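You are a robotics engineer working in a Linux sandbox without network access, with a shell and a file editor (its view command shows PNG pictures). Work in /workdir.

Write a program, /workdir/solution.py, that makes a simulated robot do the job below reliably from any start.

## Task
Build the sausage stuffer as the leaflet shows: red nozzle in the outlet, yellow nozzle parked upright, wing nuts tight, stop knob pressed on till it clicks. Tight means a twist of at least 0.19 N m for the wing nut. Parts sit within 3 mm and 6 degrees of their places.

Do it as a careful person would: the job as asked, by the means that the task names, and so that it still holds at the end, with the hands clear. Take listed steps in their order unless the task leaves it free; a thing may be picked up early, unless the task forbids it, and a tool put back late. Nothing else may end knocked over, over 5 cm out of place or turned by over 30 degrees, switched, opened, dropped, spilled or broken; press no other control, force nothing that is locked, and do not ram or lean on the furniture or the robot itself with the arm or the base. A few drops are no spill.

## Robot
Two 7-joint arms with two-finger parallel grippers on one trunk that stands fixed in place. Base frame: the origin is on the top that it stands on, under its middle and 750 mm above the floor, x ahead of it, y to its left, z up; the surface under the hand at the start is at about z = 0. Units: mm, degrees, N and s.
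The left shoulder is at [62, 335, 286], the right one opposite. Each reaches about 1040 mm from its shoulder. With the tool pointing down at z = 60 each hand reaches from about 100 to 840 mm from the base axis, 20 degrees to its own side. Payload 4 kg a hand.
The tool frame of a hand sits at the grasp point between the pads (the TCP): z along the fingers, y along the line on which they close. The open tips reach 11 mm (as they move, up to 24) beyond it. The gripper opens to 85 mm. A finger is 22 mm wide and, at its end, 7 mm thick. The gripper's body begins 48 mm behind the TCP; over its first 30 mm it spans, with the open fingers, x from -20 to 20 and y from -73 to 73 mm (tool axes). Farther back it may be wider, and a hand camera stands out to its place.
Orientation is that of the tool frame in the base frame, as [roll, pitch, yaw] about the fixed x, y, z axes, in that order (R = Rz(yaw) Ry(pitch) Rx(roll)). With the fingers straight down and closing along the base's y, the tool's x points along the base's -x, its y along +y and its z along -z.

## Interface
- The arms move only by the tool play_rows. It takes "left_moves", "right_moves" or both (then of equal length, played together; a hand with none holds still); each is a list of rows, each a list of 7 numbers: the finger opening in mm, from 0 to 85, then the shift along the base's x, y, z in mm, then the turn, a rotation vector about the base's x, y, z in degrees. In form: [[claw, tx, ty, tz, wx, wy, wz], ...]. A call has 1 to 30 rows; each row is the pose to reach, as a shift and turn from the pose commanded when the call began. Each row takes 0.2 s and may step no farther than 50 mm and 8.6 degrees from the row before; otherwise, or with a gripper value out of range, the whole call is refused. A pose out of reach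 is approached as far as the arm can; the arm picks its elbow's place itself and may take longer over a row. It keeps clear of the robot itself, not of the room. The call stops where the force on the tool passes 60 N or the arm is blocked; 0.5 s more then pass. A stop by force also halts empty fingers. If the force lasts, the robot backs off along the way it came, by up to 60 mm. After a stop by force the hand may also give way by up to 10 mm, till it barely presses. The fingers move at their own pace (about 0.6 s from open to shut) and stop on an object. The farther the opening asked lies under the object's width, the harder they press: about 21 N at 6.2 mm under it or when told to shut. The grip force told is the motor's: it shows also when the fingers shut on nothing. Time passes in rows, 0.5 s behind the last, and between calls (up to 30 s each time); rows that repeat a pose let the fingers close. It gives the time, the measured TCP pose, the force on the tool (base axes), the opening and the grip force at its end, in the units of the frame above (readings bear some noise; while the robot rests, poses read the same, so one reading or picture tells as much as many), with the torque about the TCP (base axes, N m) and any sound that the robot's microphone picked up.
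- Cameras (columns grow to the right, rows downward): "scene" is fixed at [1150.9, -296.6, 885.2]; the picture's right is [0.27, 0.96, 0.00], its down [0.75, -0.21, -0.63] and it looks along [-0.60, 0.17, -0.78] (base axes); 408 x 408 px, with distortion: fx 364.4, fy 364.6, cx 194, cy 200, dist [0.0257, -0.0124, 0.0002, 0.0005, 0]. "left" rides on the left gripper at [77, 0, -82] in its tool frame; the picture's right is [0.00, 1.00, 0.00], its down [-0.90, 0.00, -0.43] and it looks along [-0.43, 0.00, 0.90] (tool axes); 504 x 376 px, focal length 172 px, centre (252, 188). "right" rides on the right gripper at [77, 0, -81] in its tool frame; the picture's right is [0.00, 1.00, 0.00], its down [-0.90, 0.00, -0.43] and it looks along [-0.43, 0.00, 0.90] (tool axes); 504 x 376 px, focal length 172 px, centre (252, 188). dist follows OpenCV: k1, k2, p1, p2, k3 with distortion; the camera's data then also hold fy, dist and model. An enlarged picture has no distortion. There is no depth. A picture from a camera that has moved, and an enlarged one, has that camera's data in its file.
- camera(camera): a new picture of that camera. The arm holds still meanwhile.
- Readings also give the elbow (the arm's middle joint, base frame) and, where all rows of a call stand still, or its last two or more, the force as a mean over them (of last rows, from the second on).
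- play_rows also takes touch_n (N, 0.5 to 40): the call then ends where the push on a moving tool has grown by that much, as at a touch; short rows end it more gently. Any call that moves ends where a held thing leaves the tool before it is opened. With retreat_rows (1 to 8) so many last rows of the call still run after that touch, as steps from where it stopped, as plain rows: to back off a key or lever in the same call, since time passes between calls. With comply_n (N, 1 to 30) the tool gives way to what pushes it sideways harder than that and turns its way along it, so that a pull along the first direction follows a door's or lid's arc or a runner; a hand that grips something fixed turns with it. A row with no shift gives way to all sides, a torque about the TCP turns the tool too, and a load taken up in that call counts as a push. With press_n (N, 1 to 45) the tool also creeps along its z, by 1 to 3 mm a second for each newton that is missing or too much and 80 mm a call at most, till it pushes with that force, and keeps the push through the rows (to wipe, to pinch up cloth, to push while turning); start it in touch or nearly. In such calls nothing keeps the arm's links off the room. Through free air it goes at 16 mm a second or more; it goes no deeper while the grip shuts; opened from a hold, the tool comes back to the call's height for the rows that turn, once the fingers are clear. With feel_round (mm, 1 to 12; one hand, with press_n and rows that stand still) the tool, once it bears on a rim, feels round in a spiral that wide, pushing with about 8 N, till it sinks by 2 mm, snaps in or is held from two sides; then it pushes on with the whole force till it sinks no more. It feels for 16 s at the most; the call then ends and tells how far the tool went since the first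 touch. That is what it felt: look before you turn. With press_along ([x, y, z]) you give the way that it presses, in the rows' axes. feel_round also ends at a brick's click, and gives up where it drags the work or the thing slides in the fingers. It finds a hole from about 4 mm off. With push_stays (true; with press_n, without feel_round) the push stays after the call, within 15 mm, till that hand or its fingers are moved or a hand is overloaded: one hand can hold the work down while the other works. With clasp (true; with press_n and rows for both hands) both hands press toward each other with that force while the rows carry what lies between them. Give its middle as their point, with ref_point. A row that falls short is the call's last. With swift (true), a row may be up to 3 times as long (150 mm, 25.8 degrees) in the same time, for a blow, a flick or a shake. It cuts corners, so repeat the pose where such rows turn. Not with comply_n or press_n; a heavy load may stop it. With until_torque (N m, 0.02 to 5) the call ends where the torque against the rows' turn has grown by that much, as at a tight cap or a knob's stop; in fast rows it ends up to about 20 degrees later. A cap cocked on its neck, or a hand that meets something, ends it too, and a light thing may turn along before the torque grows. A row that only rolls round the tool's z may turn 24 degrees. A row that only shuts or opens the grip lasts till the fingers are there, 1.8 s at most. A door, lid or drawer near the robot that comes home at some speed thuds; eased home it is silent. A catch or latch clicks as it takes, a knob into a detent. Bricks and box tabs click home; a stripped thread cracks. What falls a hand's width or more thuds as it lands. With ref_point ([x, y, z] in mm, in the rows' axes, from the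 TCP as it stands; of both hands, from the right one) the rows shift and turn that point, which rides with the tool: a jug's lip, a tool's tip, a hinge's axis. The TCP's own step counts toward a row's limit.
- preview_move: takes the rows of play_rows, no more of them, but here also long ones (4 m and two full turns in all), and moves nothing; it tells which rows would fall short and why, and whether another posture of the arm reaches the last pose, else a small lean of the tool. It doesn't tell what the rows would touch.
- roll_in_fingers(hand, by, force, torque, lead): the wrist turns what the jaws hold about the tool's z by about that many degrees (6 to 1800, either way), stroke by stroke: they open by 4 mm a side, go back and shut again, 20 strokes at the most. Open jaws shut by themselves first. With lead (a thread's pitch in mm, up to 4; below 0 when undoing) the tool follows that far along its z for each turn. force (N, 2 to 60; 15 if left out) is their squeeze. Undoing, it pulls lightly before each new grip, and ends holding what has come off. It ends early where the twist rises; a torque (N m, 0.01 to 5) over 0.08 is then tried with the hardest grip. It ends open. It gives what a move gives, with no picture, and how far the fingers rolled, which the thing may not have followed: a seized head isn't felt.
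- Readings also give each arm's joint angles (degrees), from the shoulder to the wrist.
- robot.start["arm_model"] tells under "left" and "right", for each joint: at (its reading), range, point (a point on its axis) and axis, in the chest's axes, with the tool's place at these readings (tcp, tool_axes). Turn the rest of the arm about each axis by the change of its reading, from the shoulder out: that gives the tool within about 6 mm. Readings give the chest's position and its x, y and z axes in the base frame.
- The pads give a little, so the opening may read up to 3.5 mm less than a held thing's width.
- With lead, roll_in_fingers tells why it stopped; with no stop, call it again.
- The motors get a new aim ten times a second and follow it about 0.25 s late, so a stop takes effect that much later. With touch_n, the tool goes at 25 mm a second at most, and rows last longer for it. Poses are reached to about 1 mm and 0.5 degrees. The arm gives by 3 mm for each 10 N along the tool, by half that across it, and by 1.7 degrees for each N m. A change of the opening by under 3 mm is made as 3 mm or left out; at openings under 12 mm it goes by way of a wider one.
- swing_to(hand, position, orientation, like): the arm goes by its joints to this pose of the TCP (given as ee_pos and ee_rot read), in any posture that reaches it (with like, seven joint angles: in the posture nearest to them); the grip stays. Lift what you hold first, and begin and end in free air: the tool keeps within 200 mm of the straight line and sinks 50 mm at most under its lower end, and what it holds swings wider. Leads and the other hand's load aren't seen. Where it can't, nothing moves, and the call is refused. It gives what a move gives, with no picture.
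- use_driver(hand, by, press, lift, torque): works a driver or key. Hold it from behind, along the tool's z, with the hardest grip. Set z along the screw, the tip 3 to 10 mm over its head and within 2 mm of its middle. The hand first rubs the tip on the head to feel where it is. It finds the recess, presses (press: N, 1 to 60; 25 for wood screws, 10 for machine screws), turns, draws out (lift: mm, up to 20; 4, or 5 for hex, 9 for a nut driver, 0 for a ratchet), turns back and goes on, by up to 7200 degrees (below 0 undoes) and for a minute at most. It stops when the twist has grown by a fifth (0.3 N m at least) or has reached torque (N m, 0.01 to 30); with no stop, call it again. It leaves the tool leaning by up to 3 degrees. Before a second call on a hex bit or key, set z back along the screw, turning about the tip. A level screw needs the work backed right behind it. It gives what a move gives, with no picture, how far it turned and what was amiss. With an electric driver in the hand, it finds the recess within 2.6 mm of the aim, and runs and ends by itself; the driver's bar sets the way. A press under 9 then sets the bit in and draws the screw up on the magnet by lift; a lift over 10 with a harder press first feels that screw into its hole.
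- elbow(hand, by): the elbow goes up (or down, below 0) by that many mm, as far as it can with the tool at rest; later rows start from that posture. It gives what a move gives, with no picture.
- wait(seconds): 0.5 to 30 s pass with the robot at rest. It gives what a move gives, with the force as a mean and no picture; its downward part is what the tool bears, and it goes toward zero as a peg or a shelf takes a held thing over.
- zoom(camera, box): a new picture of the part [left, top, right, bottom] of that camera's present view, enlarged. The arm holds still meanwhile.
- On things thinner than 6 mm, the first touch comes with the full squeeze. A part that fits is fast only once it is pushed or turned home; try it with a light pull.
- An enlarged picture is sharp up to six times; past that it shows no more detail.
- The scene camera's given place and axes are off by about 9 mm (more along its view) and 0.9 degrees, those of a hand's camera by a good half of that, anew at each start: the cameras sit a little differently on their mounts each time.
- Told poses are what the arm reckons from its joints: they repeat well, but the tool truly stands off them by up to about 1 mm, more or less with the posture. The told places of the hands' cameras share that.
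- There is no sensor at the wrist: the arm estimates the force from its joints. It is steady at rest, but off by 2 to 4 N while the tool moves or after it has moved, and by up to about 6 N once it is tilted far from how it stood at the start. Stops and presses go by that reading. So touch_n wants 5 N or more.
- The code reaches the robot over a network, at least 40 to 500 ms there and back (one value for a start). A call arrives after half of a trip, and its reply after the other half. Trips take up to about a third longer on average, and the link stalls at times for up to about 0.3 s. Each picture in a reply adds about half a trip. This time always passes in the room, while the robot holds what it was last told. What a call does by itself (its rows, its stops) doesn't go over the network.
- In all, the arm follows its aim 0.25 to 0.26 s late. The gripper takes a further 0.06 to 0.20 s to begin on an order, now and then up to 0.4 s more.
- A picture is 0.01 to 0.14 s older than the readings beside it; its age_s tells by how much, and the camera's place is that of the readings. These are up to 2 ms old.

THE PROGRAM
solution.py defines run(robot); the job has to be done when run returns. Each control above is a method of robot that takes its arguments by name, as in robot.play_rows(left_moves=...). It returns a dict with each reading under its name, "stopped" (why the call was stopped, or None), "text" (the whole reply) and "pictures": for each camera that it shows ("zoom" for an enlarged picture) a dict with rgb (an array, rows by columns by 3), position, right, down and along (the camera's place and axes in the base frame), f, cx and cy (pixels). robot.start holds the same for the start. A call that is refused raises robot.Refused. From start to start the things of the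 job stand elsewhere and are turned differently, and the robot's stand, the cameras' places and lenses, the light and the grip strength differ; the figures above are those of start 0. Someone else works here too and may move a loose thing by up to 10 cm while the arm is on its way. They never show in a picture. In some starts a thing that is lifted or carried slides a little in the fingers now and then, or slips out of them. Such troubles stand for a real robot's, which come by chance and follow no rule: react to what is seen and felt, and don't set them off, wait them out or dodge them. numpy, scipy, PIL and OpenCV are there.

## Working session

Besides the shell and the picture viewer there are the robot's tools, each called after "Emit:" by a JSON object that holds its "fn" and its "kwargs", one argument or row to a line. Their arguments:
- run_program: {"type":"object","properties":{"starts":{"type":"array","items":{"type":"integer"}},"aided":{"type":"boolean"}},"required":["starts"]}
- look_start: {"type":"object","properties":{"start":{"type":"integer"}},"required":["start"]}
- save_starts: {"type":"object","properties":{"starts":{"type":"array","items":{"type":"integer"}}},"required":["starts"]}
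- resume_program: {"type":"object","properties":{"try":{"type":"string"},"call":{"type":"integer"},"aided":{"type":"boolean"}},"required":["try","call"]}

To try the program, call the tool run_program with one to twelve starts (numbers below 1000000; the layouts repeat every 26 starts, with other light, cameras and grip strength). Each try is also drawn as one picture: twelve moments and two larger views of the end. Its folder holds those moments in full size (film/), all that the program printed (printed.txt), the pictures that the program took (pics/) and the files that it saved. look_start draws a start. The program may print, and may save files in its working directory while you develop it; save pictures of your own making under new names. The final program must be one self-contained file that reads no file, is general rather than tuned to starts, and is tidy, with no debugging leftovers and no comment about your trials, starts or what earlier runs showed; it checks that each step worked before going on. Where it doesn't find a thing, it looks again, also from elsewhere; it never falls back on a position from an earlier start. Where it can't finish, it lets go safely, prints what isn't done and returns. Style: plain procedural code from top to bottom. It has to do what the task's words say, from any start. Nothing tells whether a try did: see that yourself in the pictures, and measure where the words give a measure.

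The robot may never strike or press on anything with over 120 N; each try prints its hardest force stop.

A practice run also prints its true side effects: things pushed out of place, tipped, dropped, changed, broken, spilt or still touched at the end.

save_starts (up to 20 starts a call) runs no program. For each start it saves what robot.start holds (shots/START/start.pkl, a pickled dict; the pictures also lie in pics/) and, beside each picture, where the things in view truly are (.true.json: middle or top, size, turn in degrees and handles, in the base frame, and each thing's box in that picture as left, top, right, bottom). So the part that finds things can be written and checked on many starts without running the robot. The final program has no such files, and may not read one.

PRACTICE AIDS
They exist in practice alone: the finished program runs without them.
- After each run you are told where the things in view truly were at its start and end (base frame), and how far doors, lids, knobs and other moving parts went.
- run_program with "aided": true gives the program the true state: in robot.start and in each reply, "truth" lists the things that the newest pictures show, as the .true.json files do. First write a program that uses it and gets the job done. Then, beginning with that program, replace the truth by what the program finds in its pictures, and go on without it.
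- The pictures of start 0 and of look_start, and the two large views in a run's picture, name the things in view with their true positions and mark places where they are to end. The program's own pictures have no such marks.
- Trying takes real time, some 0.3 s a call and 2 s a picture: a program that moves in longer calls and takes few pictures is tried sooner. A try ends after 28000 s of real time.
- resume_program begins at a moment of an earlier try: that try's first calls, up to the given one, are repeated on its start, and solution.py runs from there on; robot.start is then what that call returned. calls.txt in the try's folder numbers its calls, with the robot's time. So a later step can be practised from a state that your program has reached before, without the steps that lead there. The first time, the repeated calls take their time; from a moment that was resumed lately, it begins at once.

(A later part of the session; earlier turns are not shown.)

```bash
cd /workdir && cat src/geo.py src/parts.py
```

```text
from functools import lru_cache
from itertools import product

import cv2
import numpy as np
from scipy.spatial.transform import Rotation

X, Y, Z = np.eye(3)


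# ---------------------------------------------------------------- poses (4 x 4, mm, degrees)

def shift(x=0.0, y=0.0, z=0.0):
    T = np.eye(4)
    T[:3, 3] = x, y, z
    return T


def turn(x=0.0, y=0.0, z=0.0):
    T = np.eye(4)
    T[:3, :3] = cv2.Rodrigues(np.radians(np.array([x, y, z], float)))[0]
    return T


def inv(T):
    return np.linalg.inv(T)


def apply(T, points):
    return np.asarray(points, float) @ T[:3, :3].T + T[:3, 3]


def rotvec(T):
    return Rotation.from_matrix(T[:3, :3]).as_rotvec(degrees=True)


def norm(v):
    return np.linalg.norm(v, axis=-1)


def unit(v):
    return v / np.maximum(norm(v), 1e-9)[..., None]


def heading(v):
    return np.degrees(np.arctan2(v[1], v[0]))


def wrap(angle):
    return (angle + 180) % 360 - 180


def angle_between(a, b):
    return np.degrees(np.arccos(np.clip(unit(a) @ unit(b), -1, 1)))


def tip_onto(a, b):
    """The smallest turn that takes the direction a to b."""
    return turn(*unit(np.cross(a, b) + 1e-9 * np.cross(a, [0.6, 0.8, 0])) * angle_between(a, b))


def about(point, T):
    return shift(*point) @ T @ shift(*-np.asarray(point))


# ---------------------------------------------------------------- shapes

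def solid(kind, outline, place, depth=0.0, colour=None):
    """A body: an outline of (r, z) turned round z, or an outline of (x, y) drawn out along z."""
    outline = np.array(outline, float)
    x, y = outline.T
    if x @ np.roll(y, -1) < y @ np.roll(x, -1):
        outline = outline[::-1]
    if kind == "lathe":
        bounds = [(-x.max(), -x.max(), y.min()), (x.max(), x.max(), y.max())]
    else:
        bounds = [(x.min(), y.min(), -depth / 2), (x.max(), y.max(), depth / 2)]
    corners = apply(place, list(product(*np.transpose(bounds))))
    return dict(kind=kind, outline=outline, place=place, back=inv(place), depth=depth, colour=colour,
                bounds=np.array(bounds), corners=corners)


def lathe(outline, place=np.eye(4), colour=None):
    return solid("lathe", outline, place, colour=colour)


def tube(inner, outer, low, high, place=np.eye(4), colour=None):
    return lathe([(inner, low), (outer, low), (outer, high), (inner, high)], place, colour)


def prism(outline, depth, place=np.eye(4), colour=None):
    return solid("prism", outline, place, depth, colour)


def box(x0, x1, y0, y1, z0, z1, colour=None):
    return prism([(x0, y0), (x1, y0), (x1, y1), (x0, y1)], abs(z1 - z0), shift(z=(z0 + z1) / 2), colour)


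def outline_distance(body, q):
    """Signed distance of plane points from a body's outline, read from a table that is made at first use."""
    if "table" not in body:
        outline = body["outline"].copy()
        if body["kind"] == "lathe":
            outline[outline[:, 0] == 0, 0] = -9
        low = outline.min(0) - 8
        cell = max(0.1, np.ptp(outline, axis=0).max() / 1200)
        mask = np.zeros(((outline.max(0) + 8 - low) / cell).astype(int)[::-1] + 1, np.uint8)
        cv2.fillPoly(mask, [np.round((outline - low) / cell * 16).astype(np.int32)], 1, shift=4)
        table = cv2.distanceTransform(1 - mask, cv2.DIST_L2, 5) - cv2.distanceTransform(mask, cv2.DIST_L2, 5)
        body["table"] = (table + mask) * cell, low, cell
    table, low, cell = body["table"]
    col, row = (q[0] - low[0]) / cell, (q[1] - low[1]) / cell
    c, r = np.clip(col, 0, table.shape[1] - 1), np.clip(row, 0, table.shape[0] - 1)
    near = table[(r + 0.5).astype(int), (c + 0.5).astype(int)]
    far = np.hypot(col - c, row - r) * cell
    return np.where(far > 0, np.maximum(far + 8, np.hypot(far, near)), near)


def body_distance(body, local):
    x, y, z = np.moveaxis(local, -1, 0)
    if body["kind"] == "lathe":
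        return outline_distance(body, (np.hypot(x, y), z))
    a, b = outline_distance(body, (x, y)), np.abs(z) - body["depth"] / 2
    return np.where((a > 0) & (b > 0), np.hypot(a, b), np.maximum(a, b))


def distance(shape, points):
    """Signed distance of points (in the shape's frame) from a list of bodies."""
    return np.min([body_distance(body, apply(body["back"], points)) for body in shape], axis=0)


def corners(shape, T):
    return apply(T, np.concatenate([body["corners"] for body in shape]))


def hull_points(body):
    if "hull" not in body:
        if body["kind"] == "lathe":
            local = [(r * np.cos(t), r * np.sin(t), z) for r, z in body["outline"] for t in np.arange(24) * np.pi / 12]
        else:
            local = [(x, y, z * body["depth"]) for x, y in body["outline"] for z in (-0.5, 0.5)]
        body["hull"] = apply(body["place"], local)
    return body["hull"]


def body_edges(body, eye, round_count, line_count):
    """Points along the creases and the contour of a body: place, direction, length, and whether they can show."""
    e = apply(body["back"], eye)
    a = body["outline"]
    b = np.roll(a, -1, 0)
    normal = unit(b - a)[:, ::-1] * [1, -1]
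    before = np.roll(normal, 1, 0)
    sharp = (normal * before).sum(1) < 0.87
    share = (np.arange(line_count) + 0.5) / line_count
    out = []

    def line(p, q, shows):
        out.append((p + share[:, None] * (q - p), np.tile(unit(q - p), (line_count, 1)),
                    np.full(line_count, norm(q - p) / line_count), np.full(line_count, shows)))

    if body["kind"] == "lathe":
        angles = np.arange(round_count) * 2 * np.pi / round_count
        radial = np.column_stack([np.cos(angles), np.sin(angles), 0 * angles])
        along = np.cross(Z, radial)
        for i, (r, z) in enumerate(a):
            if r > 0:
                sight = np.column_stack([radial @ e - r, np.full(round_count, e[2] - z)])
                one, two = sight @ normal[i] > 0, sight @ before[i] > 0
                out.append((r * radial + z * Z, along, np.full(round_count, 2 * np.pi * r / round_count),
                            (one | two) if sharp[i] else (one != two)))
            if normal[i, 0] > 0.3:
                cos = (r - (e[2] - z) * normal[i, 1] / normal[i, 0]) / max(np.hypot(e[0], e[1]), 1e-6)
                for side in (-1, 1):
                    t = np.arctan2(e[1], e[0]) + side * np.arccos(np.clip(cos, -1, 1))
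                    way = np.array([np.cos(t), np.sin(t), 0])
                    line(r * way + z * Z, b[i, 0] * way + b[i, 1] * Z, abs(cos) < 1)
    else:
        half = body["depth"] / 2
        for i in range(len(a)):
            one, two = (e[:2] - a[i]) @ normal[i] > 0, (e[:2] - a[i]) @ before[i] > 0
            line(np.r_[a[i], -half], np.r_[a[i], half], (one or two) if sharp[i] else (one != two))
            for z in (-half, half):
                line(np.r_[a[i], z], np.r_[b[i], z], one or (e[2] - z) * z > 0)
    points, ways, lengths, shows = (np.concatenate(column) for column in zip(*out))
    return apply(body["place"], points), ways @ body["place"][:3, :3].T, lengths, shows


def shape_edges(shape, eye, round_count=48, line_count=10):
    return [np.concatenate(column) for column in zip(*(body_edges(body, eye, round_count, line_count) for body in shape))]


def hidden(points, eye, screens):
    """Which points are hidden from the eye by screens, a list of (shape, pose)."""
    covered = np.zeros(len(points), bool)
    way, length = unit(eye - points), norm(eye - points)
    for shape, T in screens:
        back = inv(T)
        for body in shape:
            B = body["back"] @ back
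            start, along = apply(B, points), way @ B[:3, :3].T + 1e-9
            one, two = (body["bounds"][0] - start) / along, (body["bounds"][1] - start) / along
            near = np.maximum(np.minimum(one, two).max(1), 0.6)
            far = np.minimum(np.maximum(one, two).min(1), length - 30)
            i = np.flatnonzero((far > near + 0.3) & ~covered)
            if len(i):
                count = int(np.clip((far - near)[i].max() / 1.5, 6, 60))
                steps = near[i, None] + (far - near)[i, None] * (np.arange(count) + 0.5) / count
                covered[i] = (body_distance(body, start[i, None] + steps[..., None] * along[i, None]) < -0.25).any(1)
    return covered


# ---------------------------------------------------------------- pictures

def project(pic, points):
    """Pixel places of base points, and their depths."""
    local = apply(inv(pic["pose"]), points)
    depth = np.maximum(local[..., 2], 1.0)
    return local[..., :2] / depth[..., None] * pic["f"] + pic["centre"], depth


def sample(image, pixels):
    flat = np.asarray(pixels, np.float32).reshape(-1, 2)
    padded = np.zeros((-(-len(flat) // 1024) * 1024 + 1024, 2), np.float32)
    padded[:len(flat)] = flat
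    values = cv2.remap(image, padded.reshape(-1, 1024, 2), None, cv2.INTER_LINEAR, borderMode=cv2.BORDER_REPLICATE)
    return values.reshape(len(padded), -1)[:len(flat)].reshape(pixels.shape[:-1] + image.shape[2:])


def inside(pic, pixels, rim=2):
    height, width = pic["rgb"].shape[:2]
    return ((pixels >= rim) & (pixels <= [width - 1 - rim, height - 1 - rim])).all(-1)


def edge_profile(pic, pixels, normals, reach):
    """Strength (0 to 1) of the edges met along each normal, with the offsets in pixels at which it is read."""
    pitch = max(0.5, reach / 16)
    offsets = np.arange(-np.ceil(reach / pitch) - 3, np.ceil(reach / pitch) + 4) * pitch
    blur = max(0.7, round(pitch * 0.8))
    if blur not in pic["blurred"]:
        pic["blurred"][blur] = cv2.GaussianBlur(np.log(pic["rgb"].astype(np.float32) + 14), (0, 0), blur)
    across = pixels[:, None] + offsets[:, None] * normals[:, None]
    along = (normals[:, ::-1] * [1, -1])[:, None] * max(1.5, blur)
    values = sum(sample(pic["blurred"][blur], across + k * along) for k in (-2, -1, 0, 1, 2)) / 5
    slope = (values[:, 2:] - values[:, :-2]) / (2 * pitch) * (blur + 0.6)
    grey = slope.mean(-1)
    return np.sqrt(grey ** 2 + 3 * ((slope - grey[..., None]) ** 2).mean(-1)), offsets[1:-1]


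def match_edges(pic, pixels, normals, spread):
    """For each model point the offset of the likely picture edge along its normal, and how sure that is."""
    strength, offsets = edge_profile(pic, pixels, normals, 2.5 * spread + 1)
    left, mid, right = strength[:, :-2], strength[:, 1:-1], strength[:, 2:]
    peak = (mid > left) & (mid >= right)
    place = offsets[1:-1] + (offsets[1] - offsets[0]) * (left - right) / np.minimum(2 * (left - 2 * mid + right), -1e-9) * peak
    weight = peak * mid ** 3 / (mid ** 3 + 0.03 ** 3) * (0.5 + np.minimum(mid, 0.25) * 2) * np.exp(-0.5 * (place / spread) ** 2)
    total = (weight ** 2).sum(1) + 1e-9
    return (weight ** 2 * place).sum(1) / total, weight.max(1)


# ---------------------------------------------------------------- the parts, each in its own frame

ALONG_X = turn(y=90)
ROD_Y, ROD_TOP, BOARD_THICK = 66.0, 200.6, 12.0
OUTLET_X, OUTLET_Z = 85.1, 35.0


def mirrored(half):
    return half + [(-x, y) for x, y in half[::-1]]


def nozzle(outer, inner, colour):
    return [lathe([(8.7, 0), (10.3, 0), (11.9, 1.5), (11.9, 25.2), (16.9, 25.2), (16.9, 29.4), (11.8, 29.4), (11.8, 38),
                   (outer, 60), (outer, 115), (inner, 115), (inner, 60), (8.7, 38)], colour=colour)]


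def both_sides(make):
    return [body for side in (-1, 1) for body in make(side)]


UPRIGHT_PLATE = turn(z=90) @ turn(x=90)
SHAPES = {
    "bed": [box(-59.6, 101.4, -84.6, 84.6, 0, 11, "green"), tube(0, 46, 11, 49, colour="green"),
            lathe([(0, 49), (36.35, 49), (36.35, 58.6), (34.3, 62.2), (0, 62.2)]), tube(0, 11.9, 62.15, 62.25),
            lathe([(11.9, 44.5), (20.1, 44.5), (20.1, OUTLET_X), (13.8, OUTLET_X), (11.9, OUTLET_X - 2)],
                  shift(z=OUTLET_Z) @ ALONG_X, "green"),
            tube(12.6, 16.7, 11, 27, shift(72.5, -60.2), "green")]
    + both_sides(lambda s: [tube(0, 7.8, 11, 17, shift(y=s * ROD_Y), "green"),
                            box(78.6, 99.7, s * 25.1, s * 29.8, 11, 49.1, "green"),
                            box(95.7, 99.7, s * 18.7, s * 25.1, 11, 49.1, "green"),
                            lathe([(0, 17), (3.9, 17), (3.9, ROD_TOP - 1.2), (3.1, ROD_TOP), (0, ROD_TOP)],
                                  shift(y=s * ROD_Y))]),
    "board": [box(-430, 450, -215, 125, -BOARD_THICK, 0)],
    "holders": [box(-392, -385, -95, 12, 0, 8), box(-356, -349, -95, 12, 0, 8), tube(13, 19, 0, 14, shift(184, -161)),
                box(100, 106, -198, -142, 0, 16), box(111, 117, -198, -142, 0, 16),
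                box(278, 286, -173, -138, 0, 14), box(365, 373, -173, -138, 0, 14),
                tube(0, 6, 0, 8, shift(-125, -170)), tube(0, 3.3, 8, 17, shift(-125, -170)),
                tube(0, 6, 0, 8, shift(-70, -170)), tube(0, 3.3, 8, 17, shift(-70, -170))],
    "leaflet": [prism([(-96.5, 0), (96.5, 0), (54, 265)], 420, UPRIGHT_PLATE, "grey")],
    "gasket": [tube(37, 43, 0, 6, colour="red")],
    "barrel": [tube(37.75, 40.1, 0, 120.2, colour="black")],
    "piston": [lathe([(0, 0), (35, 0), (36.3, 2.5), (36.2, 14.9), (0, 14.9)], colour="white"),
               lathe([(0, 14.9), (5.85, 14.9), (5.85, 181), (4.4, 184.1), (0, 184.1)])],
    "head": [tube(6.5, 36, 0, 6), tube(6.5, 46, 6, 16, colour="green"),
             lathe([(6.5, 16), (21, 16), (21, 49), (19, 52), (6.5, 52)], colour="green"),
             lathe([(0, 15), (14, 15), (14, 30), (9.2, 34), (9.2, 54), (0, 54)], shift(z=34) @ turn(y=-90), "green"),
             lathe([(0, 54), (5.9, 54), (5.9, 84.4), (5, 85.6), (0, 85.6)], shift(z=34) @ turn(y=-90))]
    + both_sides(lambda s: [tube(4.45, 13, 6, 16, shift(y=s * ROD_Y), "green"),
                            box(-11, 11, s * 43, s * 60, 6, 16, "green")]),
    "washer": [tube(4.5, 11.5, 0, 4, colour="black")],
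    "nut": [tube(4.3, 9, 0, 12, colour="brass")]
    + both_sides(lambda s: [prism([(s * 8, 2.6), (s * 16, 7), (s * 19, 17), (s * 16, 21), (s * 11, 20), (s * 7, 12)],
                                  4, UPRIGHT_PLATE, "brass")]),
    "knob": [lathe([(6, 0), (13, 0), (13, 19.5), (10, 25), (5, 27.2), (0, 28), (0, 11.3), (6, 11.3)], colour="black")],
    "crank": [lathe([(6.4, 1.5), (7.5, 0), (13, 0), (13, 30.2), (6.4, 30.2)], colour="green"),
              box(9, 75.7, -7.7, 7.7, 23.4, 28.9, "green"),
              lathe([(0, 29), (7.8, 29), (12.5, 44), (12.5, 82), (8.6, 90), (0, 90)], shift(70))],
    "red nozzle": nozzle(10.25, 8.4, "red"),
    "yellow nozzle": nozzle(6.4, 4.5, "yellow"),
    "fork": [prism(mirrored([(13, 36), (13, 3), (15.5, 0), (21.5, 0), (24, 3), (24, 46), (13, 46), (13, 66), (10, 70)]), 4, UPRIGHT_PLATE, "brass")],
}
ROUND = ("gasket", "barrel", "piston", "washer", "knob", "red nozzle", "yellow nozzle")
SMALL = ("washer", "nut", "knob")


def surface(shape, spacing):
    """Points spread over a shape's skin, with the colour of each."""
    points, colours = [], []
    for body in shape:
        a = body["outline"]
        rim = np.concatenate([np.linspace(p, q, int(norm(q - p) / spacing) + 1, endpoint=False)
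                              for p, q in zip(a, np.roll(a, -1, 0))])
        if body["kind"] == "lathe":
            local = [(r * np.cos(t), r * np.sin(t), z) for r, z in rim
                     for t in np.linspace(0, 2 * np.pi, 4 * int(np.pi / 2 * r / spacing + 1), endpoint=False)]
        else:
            half = body["depth"] / 2
            grid = np.stack(np.meshgrid(*(np.arange(lo + spacing / 2, hi, spacing) for lo, hi in zip(a.min(0), a.max(0)))))
            cap = grid[:, outline_distance(body, grid) < 0].T
            local = [(x, y, z) for z in np.linspace(-half, half, int(2 * half / spacing) + 2) for x, y in rim]
            local += [(x, y, z) for z in (-half, half) for x, y in cap]
        points.append(apply(body["place"], local))
        colours += [body["colour"] or ""] * len(local)
    points = np.concatenate(points)
    outside = distance(shape, points) > -0.6
    return points[outside], np.array(colours)[outside]


# ---------------------------------------------------------------- the hand

def tip_reach(width):
    """How far the finger tips stand beyond the TCP; they swing on links."""
    return np.sqrt(57.15 ** 2 - (width / 2 - 5.7) ** 2) - 32.5


@lru_cache(maxsize=8)
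def pad_shape(width):
    tip = tip_reach(width)
    outline = mirrored([(11, tip - 37.5)] + [(6.3 + 4.7 * np.cos(a), tip - 4.7 + 4.7 * np.sin(a))
                                            for a in np.radians([0, 22.5, 45, 67.5, 90])])
    return both_sides(lambda s: [prism(outline, 1.6, shift(y=s * (width / 2 + 0.8)) @ turn(x=90)),
                                 prism(outline, 5.0, shift(y=s * (width / 2 + 4.1)) @ turn(x=90))])


@lru_cache(maxsize=8)
def link_shape(width):
    """What lies behind the pads: finger bones, links and palm."""
    h, tip = width / 2, tip_reach(width)
    outer = max(h + 32, 66)
    return both_sides(lambda s: [
        box(-8, 8, s * (h + 6.6), s * (h + 13), tip - 42, tip - 7),
        prism([(s * (h + 1), tip - 37), (s * (h + 13), tip - 38), (s * (h + 14), tip - 47), (s * 22, -85), (s * 5, -85),
               (s * (h - 1), tip - 46)], 39, UPRIGHT_PLATE),
        prism([(s * (h + 10), tip - 41), (s * (h + 32), tip - 45), (s * outer, -72), (s * (outer - 8), -92), (s * 25, -92)],
              22, UPRIGHT_PLATE)]) + [prism(mirrored([(22, -48), (40, -76), (40, -92)]), 36, UPRIGHT_PLATE)]


WRIST_SHAPE = [lathe([(0, -78), (30, -78), (42, -100), (46, -142), (46, -340), (0, -340)]),
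               box(25, 75, -9, 9, -135, -90), box(58, 104, -17, 17, -116, -70), box(25, 84, -47, 47, -182, -146),
               box(-56, -30, -16, 16, -135, -98)]


@lru_cache(maxsize=128)
def hand_points(width):
    """Points on the hand's skin, each with the room in mm that it should keep round it."""
    skins = [(pad_shape(width), 4.5, 0.2), (link_shape(width), 7, 2.0), (WRIST_SHAPE, 14, 7.0)]
    return np.concatenate([np.insert(surface(shape, spacing)[0], 3, room, axis=1) for shape, spacing, room in skins])


@lru_cache(maxsize=None)
def skin(kind, spacing):
    return surface(SHAPES[kind], spacing)
```

```bash
cd /workdir && cat src/grip.py src/arm.py
```

```text
# ---------------------------------------------------------------- choosing grips

SPINS = [turn(z=angle) for angle in range(0, 360, 15)]
HALF_TURNS = [np.eye(4), turn(z=180)]
LEANS = (0, 15, 30, 45, 60)
BOTH_WAYS = (0, 15, -15, 30, -30, 45, -45)


def grips(point, approach, closing, span, bite, tilts=(0,), spare=14, cost=0.0):
    """Grips that pinch span mm at a point of a part, the tips going bite mm past it, tilted about the closing line."""
    frame = shift(*point)
    frame[:3, :3] = np.column_stack([np.cross(closing, approach), closing, approach])
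    return [dict(pose=frame @ turn(y=tilt) @ shift(z=bite - tip_reach(span)) @ flip, span=span,
                 opening=min(span + spare, 85), cost=cost + abs(tilt) / 25)
            for tilt in tilts for flip in HALF_TURNS]


GRIPS = {  # those with which a part can go to its place
    "gasket": grips((0, 40, 3), -Z, Y, 7, 2.4, (0,), 17),
    "barrel": grips((0, 0, 105), -Z, Y, 80, 10, LEANS),
    "piston": grips((0, 0, 170), -Z, Y, 11.8, 13, LEANS, 22),
    "head": grips((0, 0, 40), -Z, Y, 42, 12, BOTH_WAYS),
    "washer": grips((0, 0, 2), -Z, Y, 23, 4.5) + grips((0, 0, 2), -Z, Y, 23, 2.7, cost=3),
    "nut": grips((0, 0, 6), -Z, X, 18, 4.5, (0,), 14) + grips((0, 0, 6), -Z, X, 18, 4.5, (0,), 7, 1),
    "knob": grips((0, 0, 12), -Z, Y, 26, 4, LEANS),
    "crank": [grip for roll in (0, 12, -12, 180, 168, 192) for grip in grips(
        (0, 0, 10), apply(turn(z=roll), Y), apply(turn(z=roll), X), 26, 5.5, (0, 15, -15, 30, -30), 12, (roll % 180 > 0) / 3)]
    + grips((0, 0, 12), X, Y, 26, 5.5, (0, 15, -15), 12),
    "red nozzle": grips((0, 0, 62), -X, Y, 21.6, 7, BOTH_WAYS),
    "fork": grips((0, 0, 60), -Z, Y, 26, 9, BOTH_WAYS) + grips((0, 0, 48), -Z, Y, 26, -4.7, (45, -45), cost=4)
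    + grips((0, 0, 50), -Z, Y, 26, -1.4, (60, -60), cost=4),
    "yellow nozzle": grips((0, 0, 102), -Z, Y, 13, 12, LEANS, 20),
}
SPARE_GRIPS = {  # further ones, to fetch a part nearer or to stand it up
    "gasket": grips((0, 40, 3), -Z, Y, 7, -1, (15, -15, 30, -30), 18),
    "barrel": grips((0, 0, 70), -Z, Y, 80, 8, (45, 60, 90)) + grips((0, 39, 110), -Z, Y, 2.4, 12, BOTH_WAYS, 22, 1),
    "piston": grips((0, 0, 80), -Z, Y, 11.8, 9, (45, 60, 75, 100), 22),
    "head": [],
    "washer": grips((0, 0, 2), -Z, Y, 23, 0, (15, 30)),
    "nut": grips((0, 0, 7), -Z, X, 18, 3, (15, -15, 30, -30, 45, -45, 60, -60))
    + [grip for y in (14, -14) for grip in grips((0, y, 17), -Z, X, 4, 3, (0, 20, -20, 40, -40, 60, -60), 12, 1)],
    "knob": grips((0, 0, 12), -Z, Y, 26, 4, (90, 135)),
    "crank": [grip for side in (Y, -Y) for grip in grips((50, 0, 26), side, Z, 5.5, 5, BOTH_WAYS, 16, 1)],
    "red nozzle": [],
    "fork": grips((0, 0, 28), -Z, Y, 48, 2.6, (90, -90), 12),
    "yellow nozzle": grips((0, 0, 72), -Z, Y, 13, 5, (45, 60, 75, 97), 20),
}


def all_grips(thing):
    """Every grip on a thing. A nut that lies on its side is also taken across its wings, with the closing line level."""
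    found = GRIPS[thing["kind"]] + SPARE_GRIPS[thing["kind"]]
    up = placed(thing, tools())[2, :3]
    if thing["kind"] == "nut" and abs(up[0]) > 0.8:
        level = unit(np.cross(Z, up))
        for tilt, bite in ((45, 4.0), (60, 5.7), (90, 8.8), (120, 5.7), (135, 4.0)):
            found = found + grips((0, 0, 12 if tilt <= 90 else 21), -Z, level, np.abs(level) @ [4, 38, 0], bite, (tilt, -tilt), 12, 1)
    return found


def symmetries(kind):
    return SPINS if kind in ROUND else HALF_TURNS if kind in ("nut", "fork") else [np.eye(4)]


def middle(thing):
    return apply(placed(thing, tools()), np.mean(bounds(thing), axis=0))


def spun_like(T, side):
    """The pose T, spun about its own z till its x comes as near as it can to the direction side."""
    return T @ turn(z=heading(side @ T[:3, :2]))


def facing_up(thing):
    """A thing's pose; a round one is spun so that the side from which it is gripped is on top."""
    return spun_like(thing["pose"], Z) if thing["kind"] in ROUND else thing["pose"]


def pose_cost(hand, poses, opening, skip=(), slack=0.0):
    """How unwelcome a set of tool poses is: for strain, lean and things nearby. None where they can't be taken."""
    lean = angle_between(poses[0][:3, 2], -Z)
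    if lean > 66:
        return None
    worst = np.max([strains(hand, T) for T in poses], axis=0)
    if worst.max() > 1:
        return None
    room = clearances(hand, poses, opening, skip)
    if room.min() < -slack:
        return None
    return 2 * worst @ worst + (lean / 35) ** 2 + 2 * np.exp(-room / 5).sum()


def best_of(options):
    return min((option for option in options if option[0] is not None), key=lambda option: option[0], default=None)


def best_pick(hand, thing, grip):
    """The cost of taking a thing with a grip, and the thing's pose (spun by its symmetry) that it is best taken at."""
    poses = [facing_up(thing) @ spin for spin in symmetries(thing["kind"])]
    return best_of((pose_cost(hand, [T @ grip["pose"] @ shift(z=back) for back in (0, -20, -45)], grip["opening"]), T)
                   for T in poses)


def best_put(hand, thing, grip, goals, back, slack=0.0):
    """The cost of setting a thing down with a grip, coming from back, and the best of the (cost, pose) goals for that."""
    costs = [pose_cost(hand, [shift(*back * s) @ T @ grip["pose"] for s in (0, 0.5, 1)], grip["span"] + 8, [thing], slack)
             for _, T in goals]
    return best_of((cost + extra, T) for cost, (extra, T) in zip(costs, goals) if cost is not None)


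def choose(thing, allowed, goals, back):
    """The hand, grip and pick pose with which a thing is best taken to one of the goals; None if there is none."""
    best = None
    for grip, hand in product(sorted(allowed, key=lambda grip: grip["cost"]), HANDS):
        cost = grip["cost"] + (0.3 if STATE["active"] not in (None, hand) else 0)
        if best and cost > best["cost"] - 0.5:
            continue
        pick = best_pick(hand, thing, grip)
        put = pick and best_put(hand, thing, grip, goals, back)
        if put and (not best or cost + pick[0] + put[0] < best["cost"]):
            best = dict(cost=cost + pick[0] + put[0], hand=hand, grip=grip, pick=pick[1])
    return best


def free_spots(thing):
    """Some (cost, place) where a thing can be set down on the board: within easy reach, and off the stuffer's own ways."""
    radius = min(size(thing), 60)
    places = board_plane(-radius, 25).reshape(-1, 3)
    room = np.min([distance(other["shape"], apply(inv(other["pose"]), places + height * Z)) for height in (8, 70)
                   for other in WORLD.values() if other is not thing and other["kind"] != "board"], axis=0) - radius
    reach = np.max([abs(norm((places - SHOULDERS[hand])[:, :2]) - 480) for hand in HANDS], axis=0)
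    u, v, _ = apply(inv(WORLD["bed"]["pose"]), places).T
    lane = ramp(np.hypot(u - np.clip(u, -60, 200), v), 150, 90)
    cost = np.where(room > 12, reach / 60 + 6 * np.exp(-room / 25) + 6 * lane, np.inf)
    spots = []
    while len(spots) < 7 and np.isfinite(cost.min()):
        spots.append((cost.min() / 3, places[np.argmin(cost)]))
        cost[norm(places - spots[-1][1]) < 80] = np.inf
    return spots


def resting_goals(thing, R):
    """Goals that have a thing at rest on a free spot, turned by R and then to any side."""
    kind = thing["kind"]
    return [(cost, resting(kind, spin @ R, spot, floor_under(spot))) for cost, spot in free_spots(thing) for spin in SPINS[::2]]


# ---------------------------------------------------------------- talking to the robot

STATE = {"opening": {"left": 85.0, "right": 85.0}, "aimed": {}, "mount": {}, "active": None, "heard": [],
         "last seen": {}, "missed at": [], "not at": {}}
SHOULDERS = {"left": np.array([62.0, 332, 286]), "right": np.array([62.0, -332, 286])}
UPPER_ARM, FOREARM, HAND_LENGTH = 420.8, 314.3, 309.5
EMPTY = 1.0  # fingers that shut to less than this hold nothing
GRAZE = 0.8  # by so much the finger tips may bear on the board or the table
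TRUNK = [tube(0, 50, 0, 30), tube(0, 22, 0, 900)] + [tube(0, 52, 0, 420, shift(*at[:2])) for at in SHOULDERS.values()]


class Trouble(Exception):
    """A step went wrong; the text says what was seen or felt."""


def ask(name, **arguments):
    try:
        reply = getattr(STATE["robot"], name)(**arguments)
    except STATE["robot"].Refused as refusal:
        raise Trouble(f"{name} was refused: {refusal}")
    if "left_ee_pos" in reply:
        STATE["reading"] = reply
    STATE["heard"] += [line for line in reply["text"].splitlines() if line.startswith("heard")]
    return reply


def tool(hand):
    T = shift(*STATE["reading"][hand + "_ee_pos"])
    T[:3, :3] = Rotation.from_euler("xyz", STATE["reading"][hand + "_ee_rot"], degrees=True).as_matrix()
    return T


def tools():
    return {hand: tool(hand) for hand in HANDS}


def width(hand):
    return STATE["reading"][hand + "_width"]


def force(hand):
    return np.array(STATE["reading"][hand + "_wrist_force"])


def load(hand):
    return next((thing for thing in WORLD.values() if thing["hand"] == hand), None)


def as_picture(camera, shot):
    told = shift(*shot["position"])
    u, _, v = np.linalg.svd(np.column_stack([shot["right"], shot["down"], shot["along"]]))
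    told[:3, :3] = u @ v
    return dict(camera=camera, rgb=np.asarray(shot["rgb"]), told=told, pose=told @ CAMERAS[camera]["pose"], f=shot["f"],
                centre=np.array([shot["cx"], shot["cy"]]) - 0.5, tools=tools(),
                widths={hand: width(hand) for hand in HANDS}, blurred={}, edges={}, colours={})


def look(hand, point, radius):
    """An enlarged picture, by a hand's camera, of what lies within radius of a base point."""
    mount, f, centre, size = STATE["mount"][hand]
    local = apply(inv(tool(hand) @ mount @ CAMERAS[hand]["pose"]), point)
    depth = max(local[2], 30)
    half = np.clip(radius * f / depth * np.hypot(1, norm(local[:2]) / depth), size[1] / 12, size[1] / 2) * size / size[1]
    middle = np.clip(local[:2] / depth * f + centre, half, size - half)
    frame = [int(round(value)) for value in np.r_[middle - half, middle + half]]
    return as_picture(hand, ask("zoom", camera=hand, box=frame)["pictures"]["zoom"])


def aimed(hand):
    """The pose that the hand is told to hold, from which rows are counted."""
    return STATE["aimed"].setdefault(hand, tool(hand))


def play(hand, poses, opening=None, **options):
    """Plays tool poses as rows, with one finger opening or one for each. Tells whether all of them were played."""
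    openings = np.broadcast_to(STATE["opening"][hand] if opening is None else np.clip(opening, 0, 85), len(poses))
    for first in range(0, len(poses), 30):
        chunk, now = poses[first:first + 30], aimed(hand)
        rows = [[float(value) for value in (claw, *(T - now)[:3, 3], *rotvec(T @ inv(now)))]
                for claw, T in zip(openings[first:], chunk)]
        reply = ask("play_rows", **{hand + "_moves": rows}, **options)
        whole = not reply["stopped"] and "out of reach" not in reply["text"]
        STATE["opening"][hand] = rows[-1][0]
        STATE["aimed"][hand] = chunk[-1] if whole and "press_n" not in options else tool(hand)
        if load(hand) and (width(hand) < EMPTY or "left the" in (reply["stopped"] or "")):
            raise Trouble("it slipped out of the fingers")
        if not whole:
            return False
    return True


def trust_reading(hand):
    """In free air the hand is where it is told to be, but for a scatter that is averaged out."""
    far = norm((tool(hand) - aimed(hand))[:3, 3]) > 1.4
    STATE["aimed"][hand] = straight(aimed(hand), tool(hand))(0.8 if far else 0.3)


def set_fingers(hand, opening):
    play(hand, [aimed(hand)] * 2, opening)


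def rolled(T, angle, step=22):
    """Rows that turn a tool pose about its own z."""
    count = int(np.ceil(abs(angle) / step))
    return [T @ turn(z=angle * k / count) for k in range(1, count + 1)]


# ---------------------------------------------------------------- where an arm can go

def pointing_down(camera_side):
    """Tool axes with the fingers straight down and the camera toward the heading camera_side."""
    return turn(z=camera_side) @ turn(x=180)


def arm_joints(hand, T):
    """Elbow and wrist for a tool pose, with the elbow up, and the arm's stretch."""
    wrist = T[:3, 3] - HAND_LENGTH * T[:3, 2]
    way = wrist - SHOULDERS[hand]
    stretch = norm(way)
    along = np.clip((UPPER_ARM ** 2 + stretch ** 2 - FOREARM ** 2) / (2 * stretch), 0, UPPER_ARM)
    up = unit(Z - way * way[2] / stretch ** 2)
    return SHOULDERS[hand] + way / stretch * along + up * np.sqrt(UPPER_ARM ** 2 - along ** 2), wrist, stretch


def strains(hand, T):
    """How near a tool pose takes the arm to each of its limits: 0 is easy, over 1 is out of reach."""
    elbow, wrist, stretch = arm_joints(hand, T)
    bend = angle_between(wrist - elbow, T[:3, 2])
    hinge = np.cross(wrist - elbow, T[:3, 2])
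    roll = abs(heading([-T[:3, 1] @ hinge, T[:3, 0] @ hinge]))
    sideways = abs(heading(wrist - SHOULDERS[hand]))
    return np.maximum([(stretch - 660) / 66, (360 - stretch) / 90, (260 - norm((wrist - SHOULDERS[hand])[:2])) / 90,
                       (bend - 90) / 22, (30 - bend) / 20, max((roll - 110) / 50, roll / 400), (sideways - 90) / 25], 0)


def strain(hand, T):
    return strains(hand, T).max()


def clearances(hand, poses, opening, skip=(), carried=None):
    """How far the hand, its forearm and what it carries stay from each thing, at these tool poses."""
    points = hand_points(round(opening))
    if carried:
        points = np.vstack([points, np.insert(apply(carried["pose"], skin(carried["kind"], 6)[0]), 3, 0, axis=1)])
    cloud = [np.column_stack([apply(T, points[:, :3]), points[:, 3]]) for T in poses]
    cloud += [np.insert(np.linspace(*arm_joints(hand, T)[:2], 8), 3, 65, axis=1) for T in poses]
    cloud = np.concatenate(cloud)
    places, room = cloud[:, :3], cloud[:, 3]
    reach = room + 25
    found = [(places[:, 2] - room).min() + GRAZE, 25.0]
    low = places[:, 2] - reach < 280
    near = (norm(places[:, :2] - [40, 0]) < 450) & (places[:, 0] - reach < 115)
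    if near.any():
        found[1] = (distance(TRUNK, places[near]) - room[near]).min()
    places, room, reach = places[low], room[low], reach[low]
    for thing in WORLD.values():
        if not thing["hand"] and not any(thing is other for other in skip):
            ends = corners(thing["shape"], thing["pose"])
            near = places[:, 2] - reach < ends[:, 2].max()
            near[near] = (np.abs(places[near, :2] - (ends.max(0) + ends.min(0))[:2] / 2) - reach[near, None]
                          < np.ptp(ends, axis=0)[:2] / 2).all(1)
            if near.any():
                gaps = distance(thing["shape"], apply(inv(thing["pose"]), places[near])) - room[near]
                found.append(gaps.min() + GRAZE * (thing["kind"] == "board"))
    return np.minimum(found, 25)


# ---------------------------------------------------------------- paths

def straight(A, B):
    """The straight way from one pose to another, as a function of the share gone."""
    spin = rotvec(B @ inv(A))
    return lambda s: shift(*(B - A)[:3, 3] * s) @ about(A[:3, 3], turn(*spin * s)) @ A


def swung(hand, A, B):
    """A way from one pose to another that keeps off the shoulder and doesn't wind the wrist past its stop."""
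    def split(T):
        lean = tip_onto(-Z, T[:3, 2])
        side = heading(arm_joints(hand, T)[1] - SHOULDERS[hand])
        return np.r_[T[:3, 3], rotvec(lean), side + wrap(heading((inv(lean) @ T)[:3, 0]) - side)]

    def join(s):
        state = a + (b - a) * s
        outward = (state[:3] - SHOULDERS[hand]) * [1, 1, 0]
        place = state[:3] + unit(outward) * max(least - norm(outward), 0)
        return shift(*place) @ turn(*state[3:6]) @ pointing_down(state[6])

    a, b = split(A), split(B)
    least = min(300, *(norm((T[:3, 3] - SHOULDERS[hand])[:2]) for T in (A, B)))
    return join


def extent(way):
    """Length in mm and turn in degrees of a way."""
    poses = [way(s) for s in np.linspace(0, 1, 7)]
    steps = [(norm((B - A)[:3, 3]), norm(rotvec(B @ inv(A)))) for A, B in zip(poses, poses[1:])]
    return np.max(steps, axis=0) * 6


def spaced(way, step, spin=7.5):
    count = max(1, int(np.ceil((extent(way) / [step, spin]).max())))
    return [way(k / count) for k in range(1, count + 1)]


def eased(way, step=44):
    """Rows along a way that start and end gently."""
    need = (extent(way) / [step, 7.4]).max()
    if need < 0.005:
        return []
    for count in range(1, 200):
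        speeds = np.minimum(np.minimum(np.arange(1, count + 1), np.arange(count, 0, -1)) / 3, 1)
        if speeds.sum() >= need:
            return [way(s) for s in np.cumsum(speeds) / speeds.sum()]


def raised(hand, T, height):
    """The pose over T at least at that height, moved toward or off the shoulder till the arm reaches it."""
    T = shift(z=max(height - T[2, 3], 0)) @ T
    inward = unit((SHOULDERS[hand] - arm_joints(hand, T)[1]) * [1, 1, 0])
    pulls = (shift(*inward * k * way) @ T for k in range(0, 300, 10) for way in (1, -1))
    return next((pose for pose in pulls if strain(hand, pose) < 0.9), T)


def route(hand, goal):
    """The lowest clear way to a tool pose, if any: up, across and down, with a step aside at either end if need be."""
    start, carried = aimed(hand), load(hand)
    opening = width(hand) if carried else STATE["opening"][hand]

    def clear(poses):
        return clearances(hand, poses, opening, carried=carried).min()

    def open_above(T, need):
        """A pose near T from which the way up is clear."""
        steps = [np.zeros(3)] + [-T[:3, 2] * back for back in (60, 130, 220)]
        steps += [apply(turn(z=side), [reach, 0, 10]) for reach in (25, 55, 90) for side in range(0, 360, 45)]
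        best = (-1e9, T)
        for pose in (shift(*step) @ T for step in steps):
            if best[0] < need and strain(hand, pose) <= max(1, strain(hand, T)):
                poses = spaced(straight(T, pose), 12) + spaced(straight(pose, raised(hand, pose, 290)), 18)
                best = max(best, (clear(poses), pose), key=lambda option: option[0])
        return best[1]

    need_up, need_down = (min(clear([T]) - 1.5, 6) for T in (start, goal))
    best = (-1e9, None)
    for aside in (False, True):
        first, last = (open_above(start, need_up), open_above(goal, need_down)) if aside else (start, goal)
        for height in np.arange(min(first[2, 3], last[2, 3]), 520, 25):
            A, B = (raised(hand, T, height) if height > T[2, 3] else T for T in (first, last))
            ways = straight(start, first), straight(first, A), swung(hand, A, B), straight(B, last), straight(last, goal)
            leave, up, across, down, enter = (spaced(way, 18, 10) for way in ways)
            excess = max(strain(hand, T) for T in up + across + down) - max(1.05, strain(hand, start))
            if excess > 0.3:
                continue
            need = 20 if norm((B - A)[:3, 3]) > 40 or extent(ways[2])[1] > 20 else min(need_up, need_down)
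            spare = clear(across[::4]) - need
            if spare > -19:
                ends = 3 * min(clear(leave + up) - need_up, clear(down + enter) - need_down)
                spare = min(clear(across) - need, ends, -40 * excess)
            if spare >= 0:
                return ways
            if spare > best[0]:
                best = spare, ways
    return best[1] if best[0] > -14 else None


def follow(hand, ways):
    """Takes a hand along some ways through free air."""
    if not ways:
        raise Trouble(f"the {hand} hand has no clear way")
    legs = [eased(way, 34 if load(hand) else 44) for way in ways]
    whole = sum(legs, [])
    for rows in [whole] if len(whole) < 30 else legs:
        if rows and not play(hand, rows + rows[-1:]):
            break
    if STATE["reading"]["stopped"]:
        raise Trouble(f"the {hand} hand was stopped on its way: {STATE['reading']['stopped']}")
    trust_reading(hand)


def parked(hand):
    side = 1 if hand == "left" else -1
    return shift(400, 540 * side, 400) @ pointing_down(30 * side)


def awkward(hand):
    """Whether an arm has drifted far from its plain posture."""
    joints = STATE["reading"][hand + "_joint angles"]
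    return abs(joints[0]) > 130 or joints[1] < -15 or abs(joints[2]) > 100 or abs(joints[6]) > 172


def swing_home(hand):
    """Lifts a hand and swings the arm into its plain posture, elbow up, at its parking place."""
    glide(hand, raised(hand, aimed(hand), 400), 40)
    T = parked(hand)
    ask("swing_to", hand=hand, position=T[:3, 3].tolist(), like=[0, 15, 0, 80, 0, 85, 0],
        orientation=Rotation.from_matrix(T[:3, :3]).as_euler("xyz", degrees=True).tolist())
    STATE["aimed"][hand] = tool(hand)


def unwind(hand):
    """Gets an arm out of a cramped posture. If it can't rise, its wrist is first turned back and its elbow raised."""
    for stuck in (False, True):
        if stuck and tool(hand)[2, 3] < 340:
            wound = STATE["reading"][hand + "_joint angles"][6] * (1 if hand == "left" else -1)
            play(hand, rolled(aimed(hand), -wound / 3, 7))
            ask("elbow", hand=hand, by=200)
        if tool(hand)[2, 3] < 340:
            follow(hand, route(hand, raised(hand, aimed(hand), 400)))
    swing_home(hand)


def park(hand):
    STATE["active"] = hand
    travel(hand, parked(hand))
    STATE["active"] = None


def travel(hand, goal):
    """Takes a hand through free air to a pose; the other hand is parked first."""
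    if STATE["active"] not in (None, hand):
        park(STATE["active"])
    STATE["active"] = hand
    for attempt in range(4):
        if attempt == 2 or (attempt == 0 and awkward(hand)):
            unwind(hand)
        follow(hand, route(hand, goal) or route(hand, parked(hand)))
        if norm((tool(hand) - goal)[:3, 3]) < 4 and norm(rotvec(tool(hand) @ inv(goal))) < 2:
            return
    raise Trouble(f"the {hand} hand fell short of its aim")


def glide(hand, goal, step=25):
    """A short straight move through free air."""
    if play(hand, eased(straight(aimed(hand), goal), step) + [goal]):
        trust_reading(hand)


def creep(hand, goal, step, push):
    """A slow straight move that ends early where the push on the tool grows by push newtons. Tells whether it arrived."""
    for _ in range(4):
        before = tool(hand)
        if play(hand, spaced(straight(aimed(hand), goal), step, 3), touch_n=push):
            return True
        if norm((tool(hand) - before)[:3, 3]) < 0.6:
            break
    return False
```

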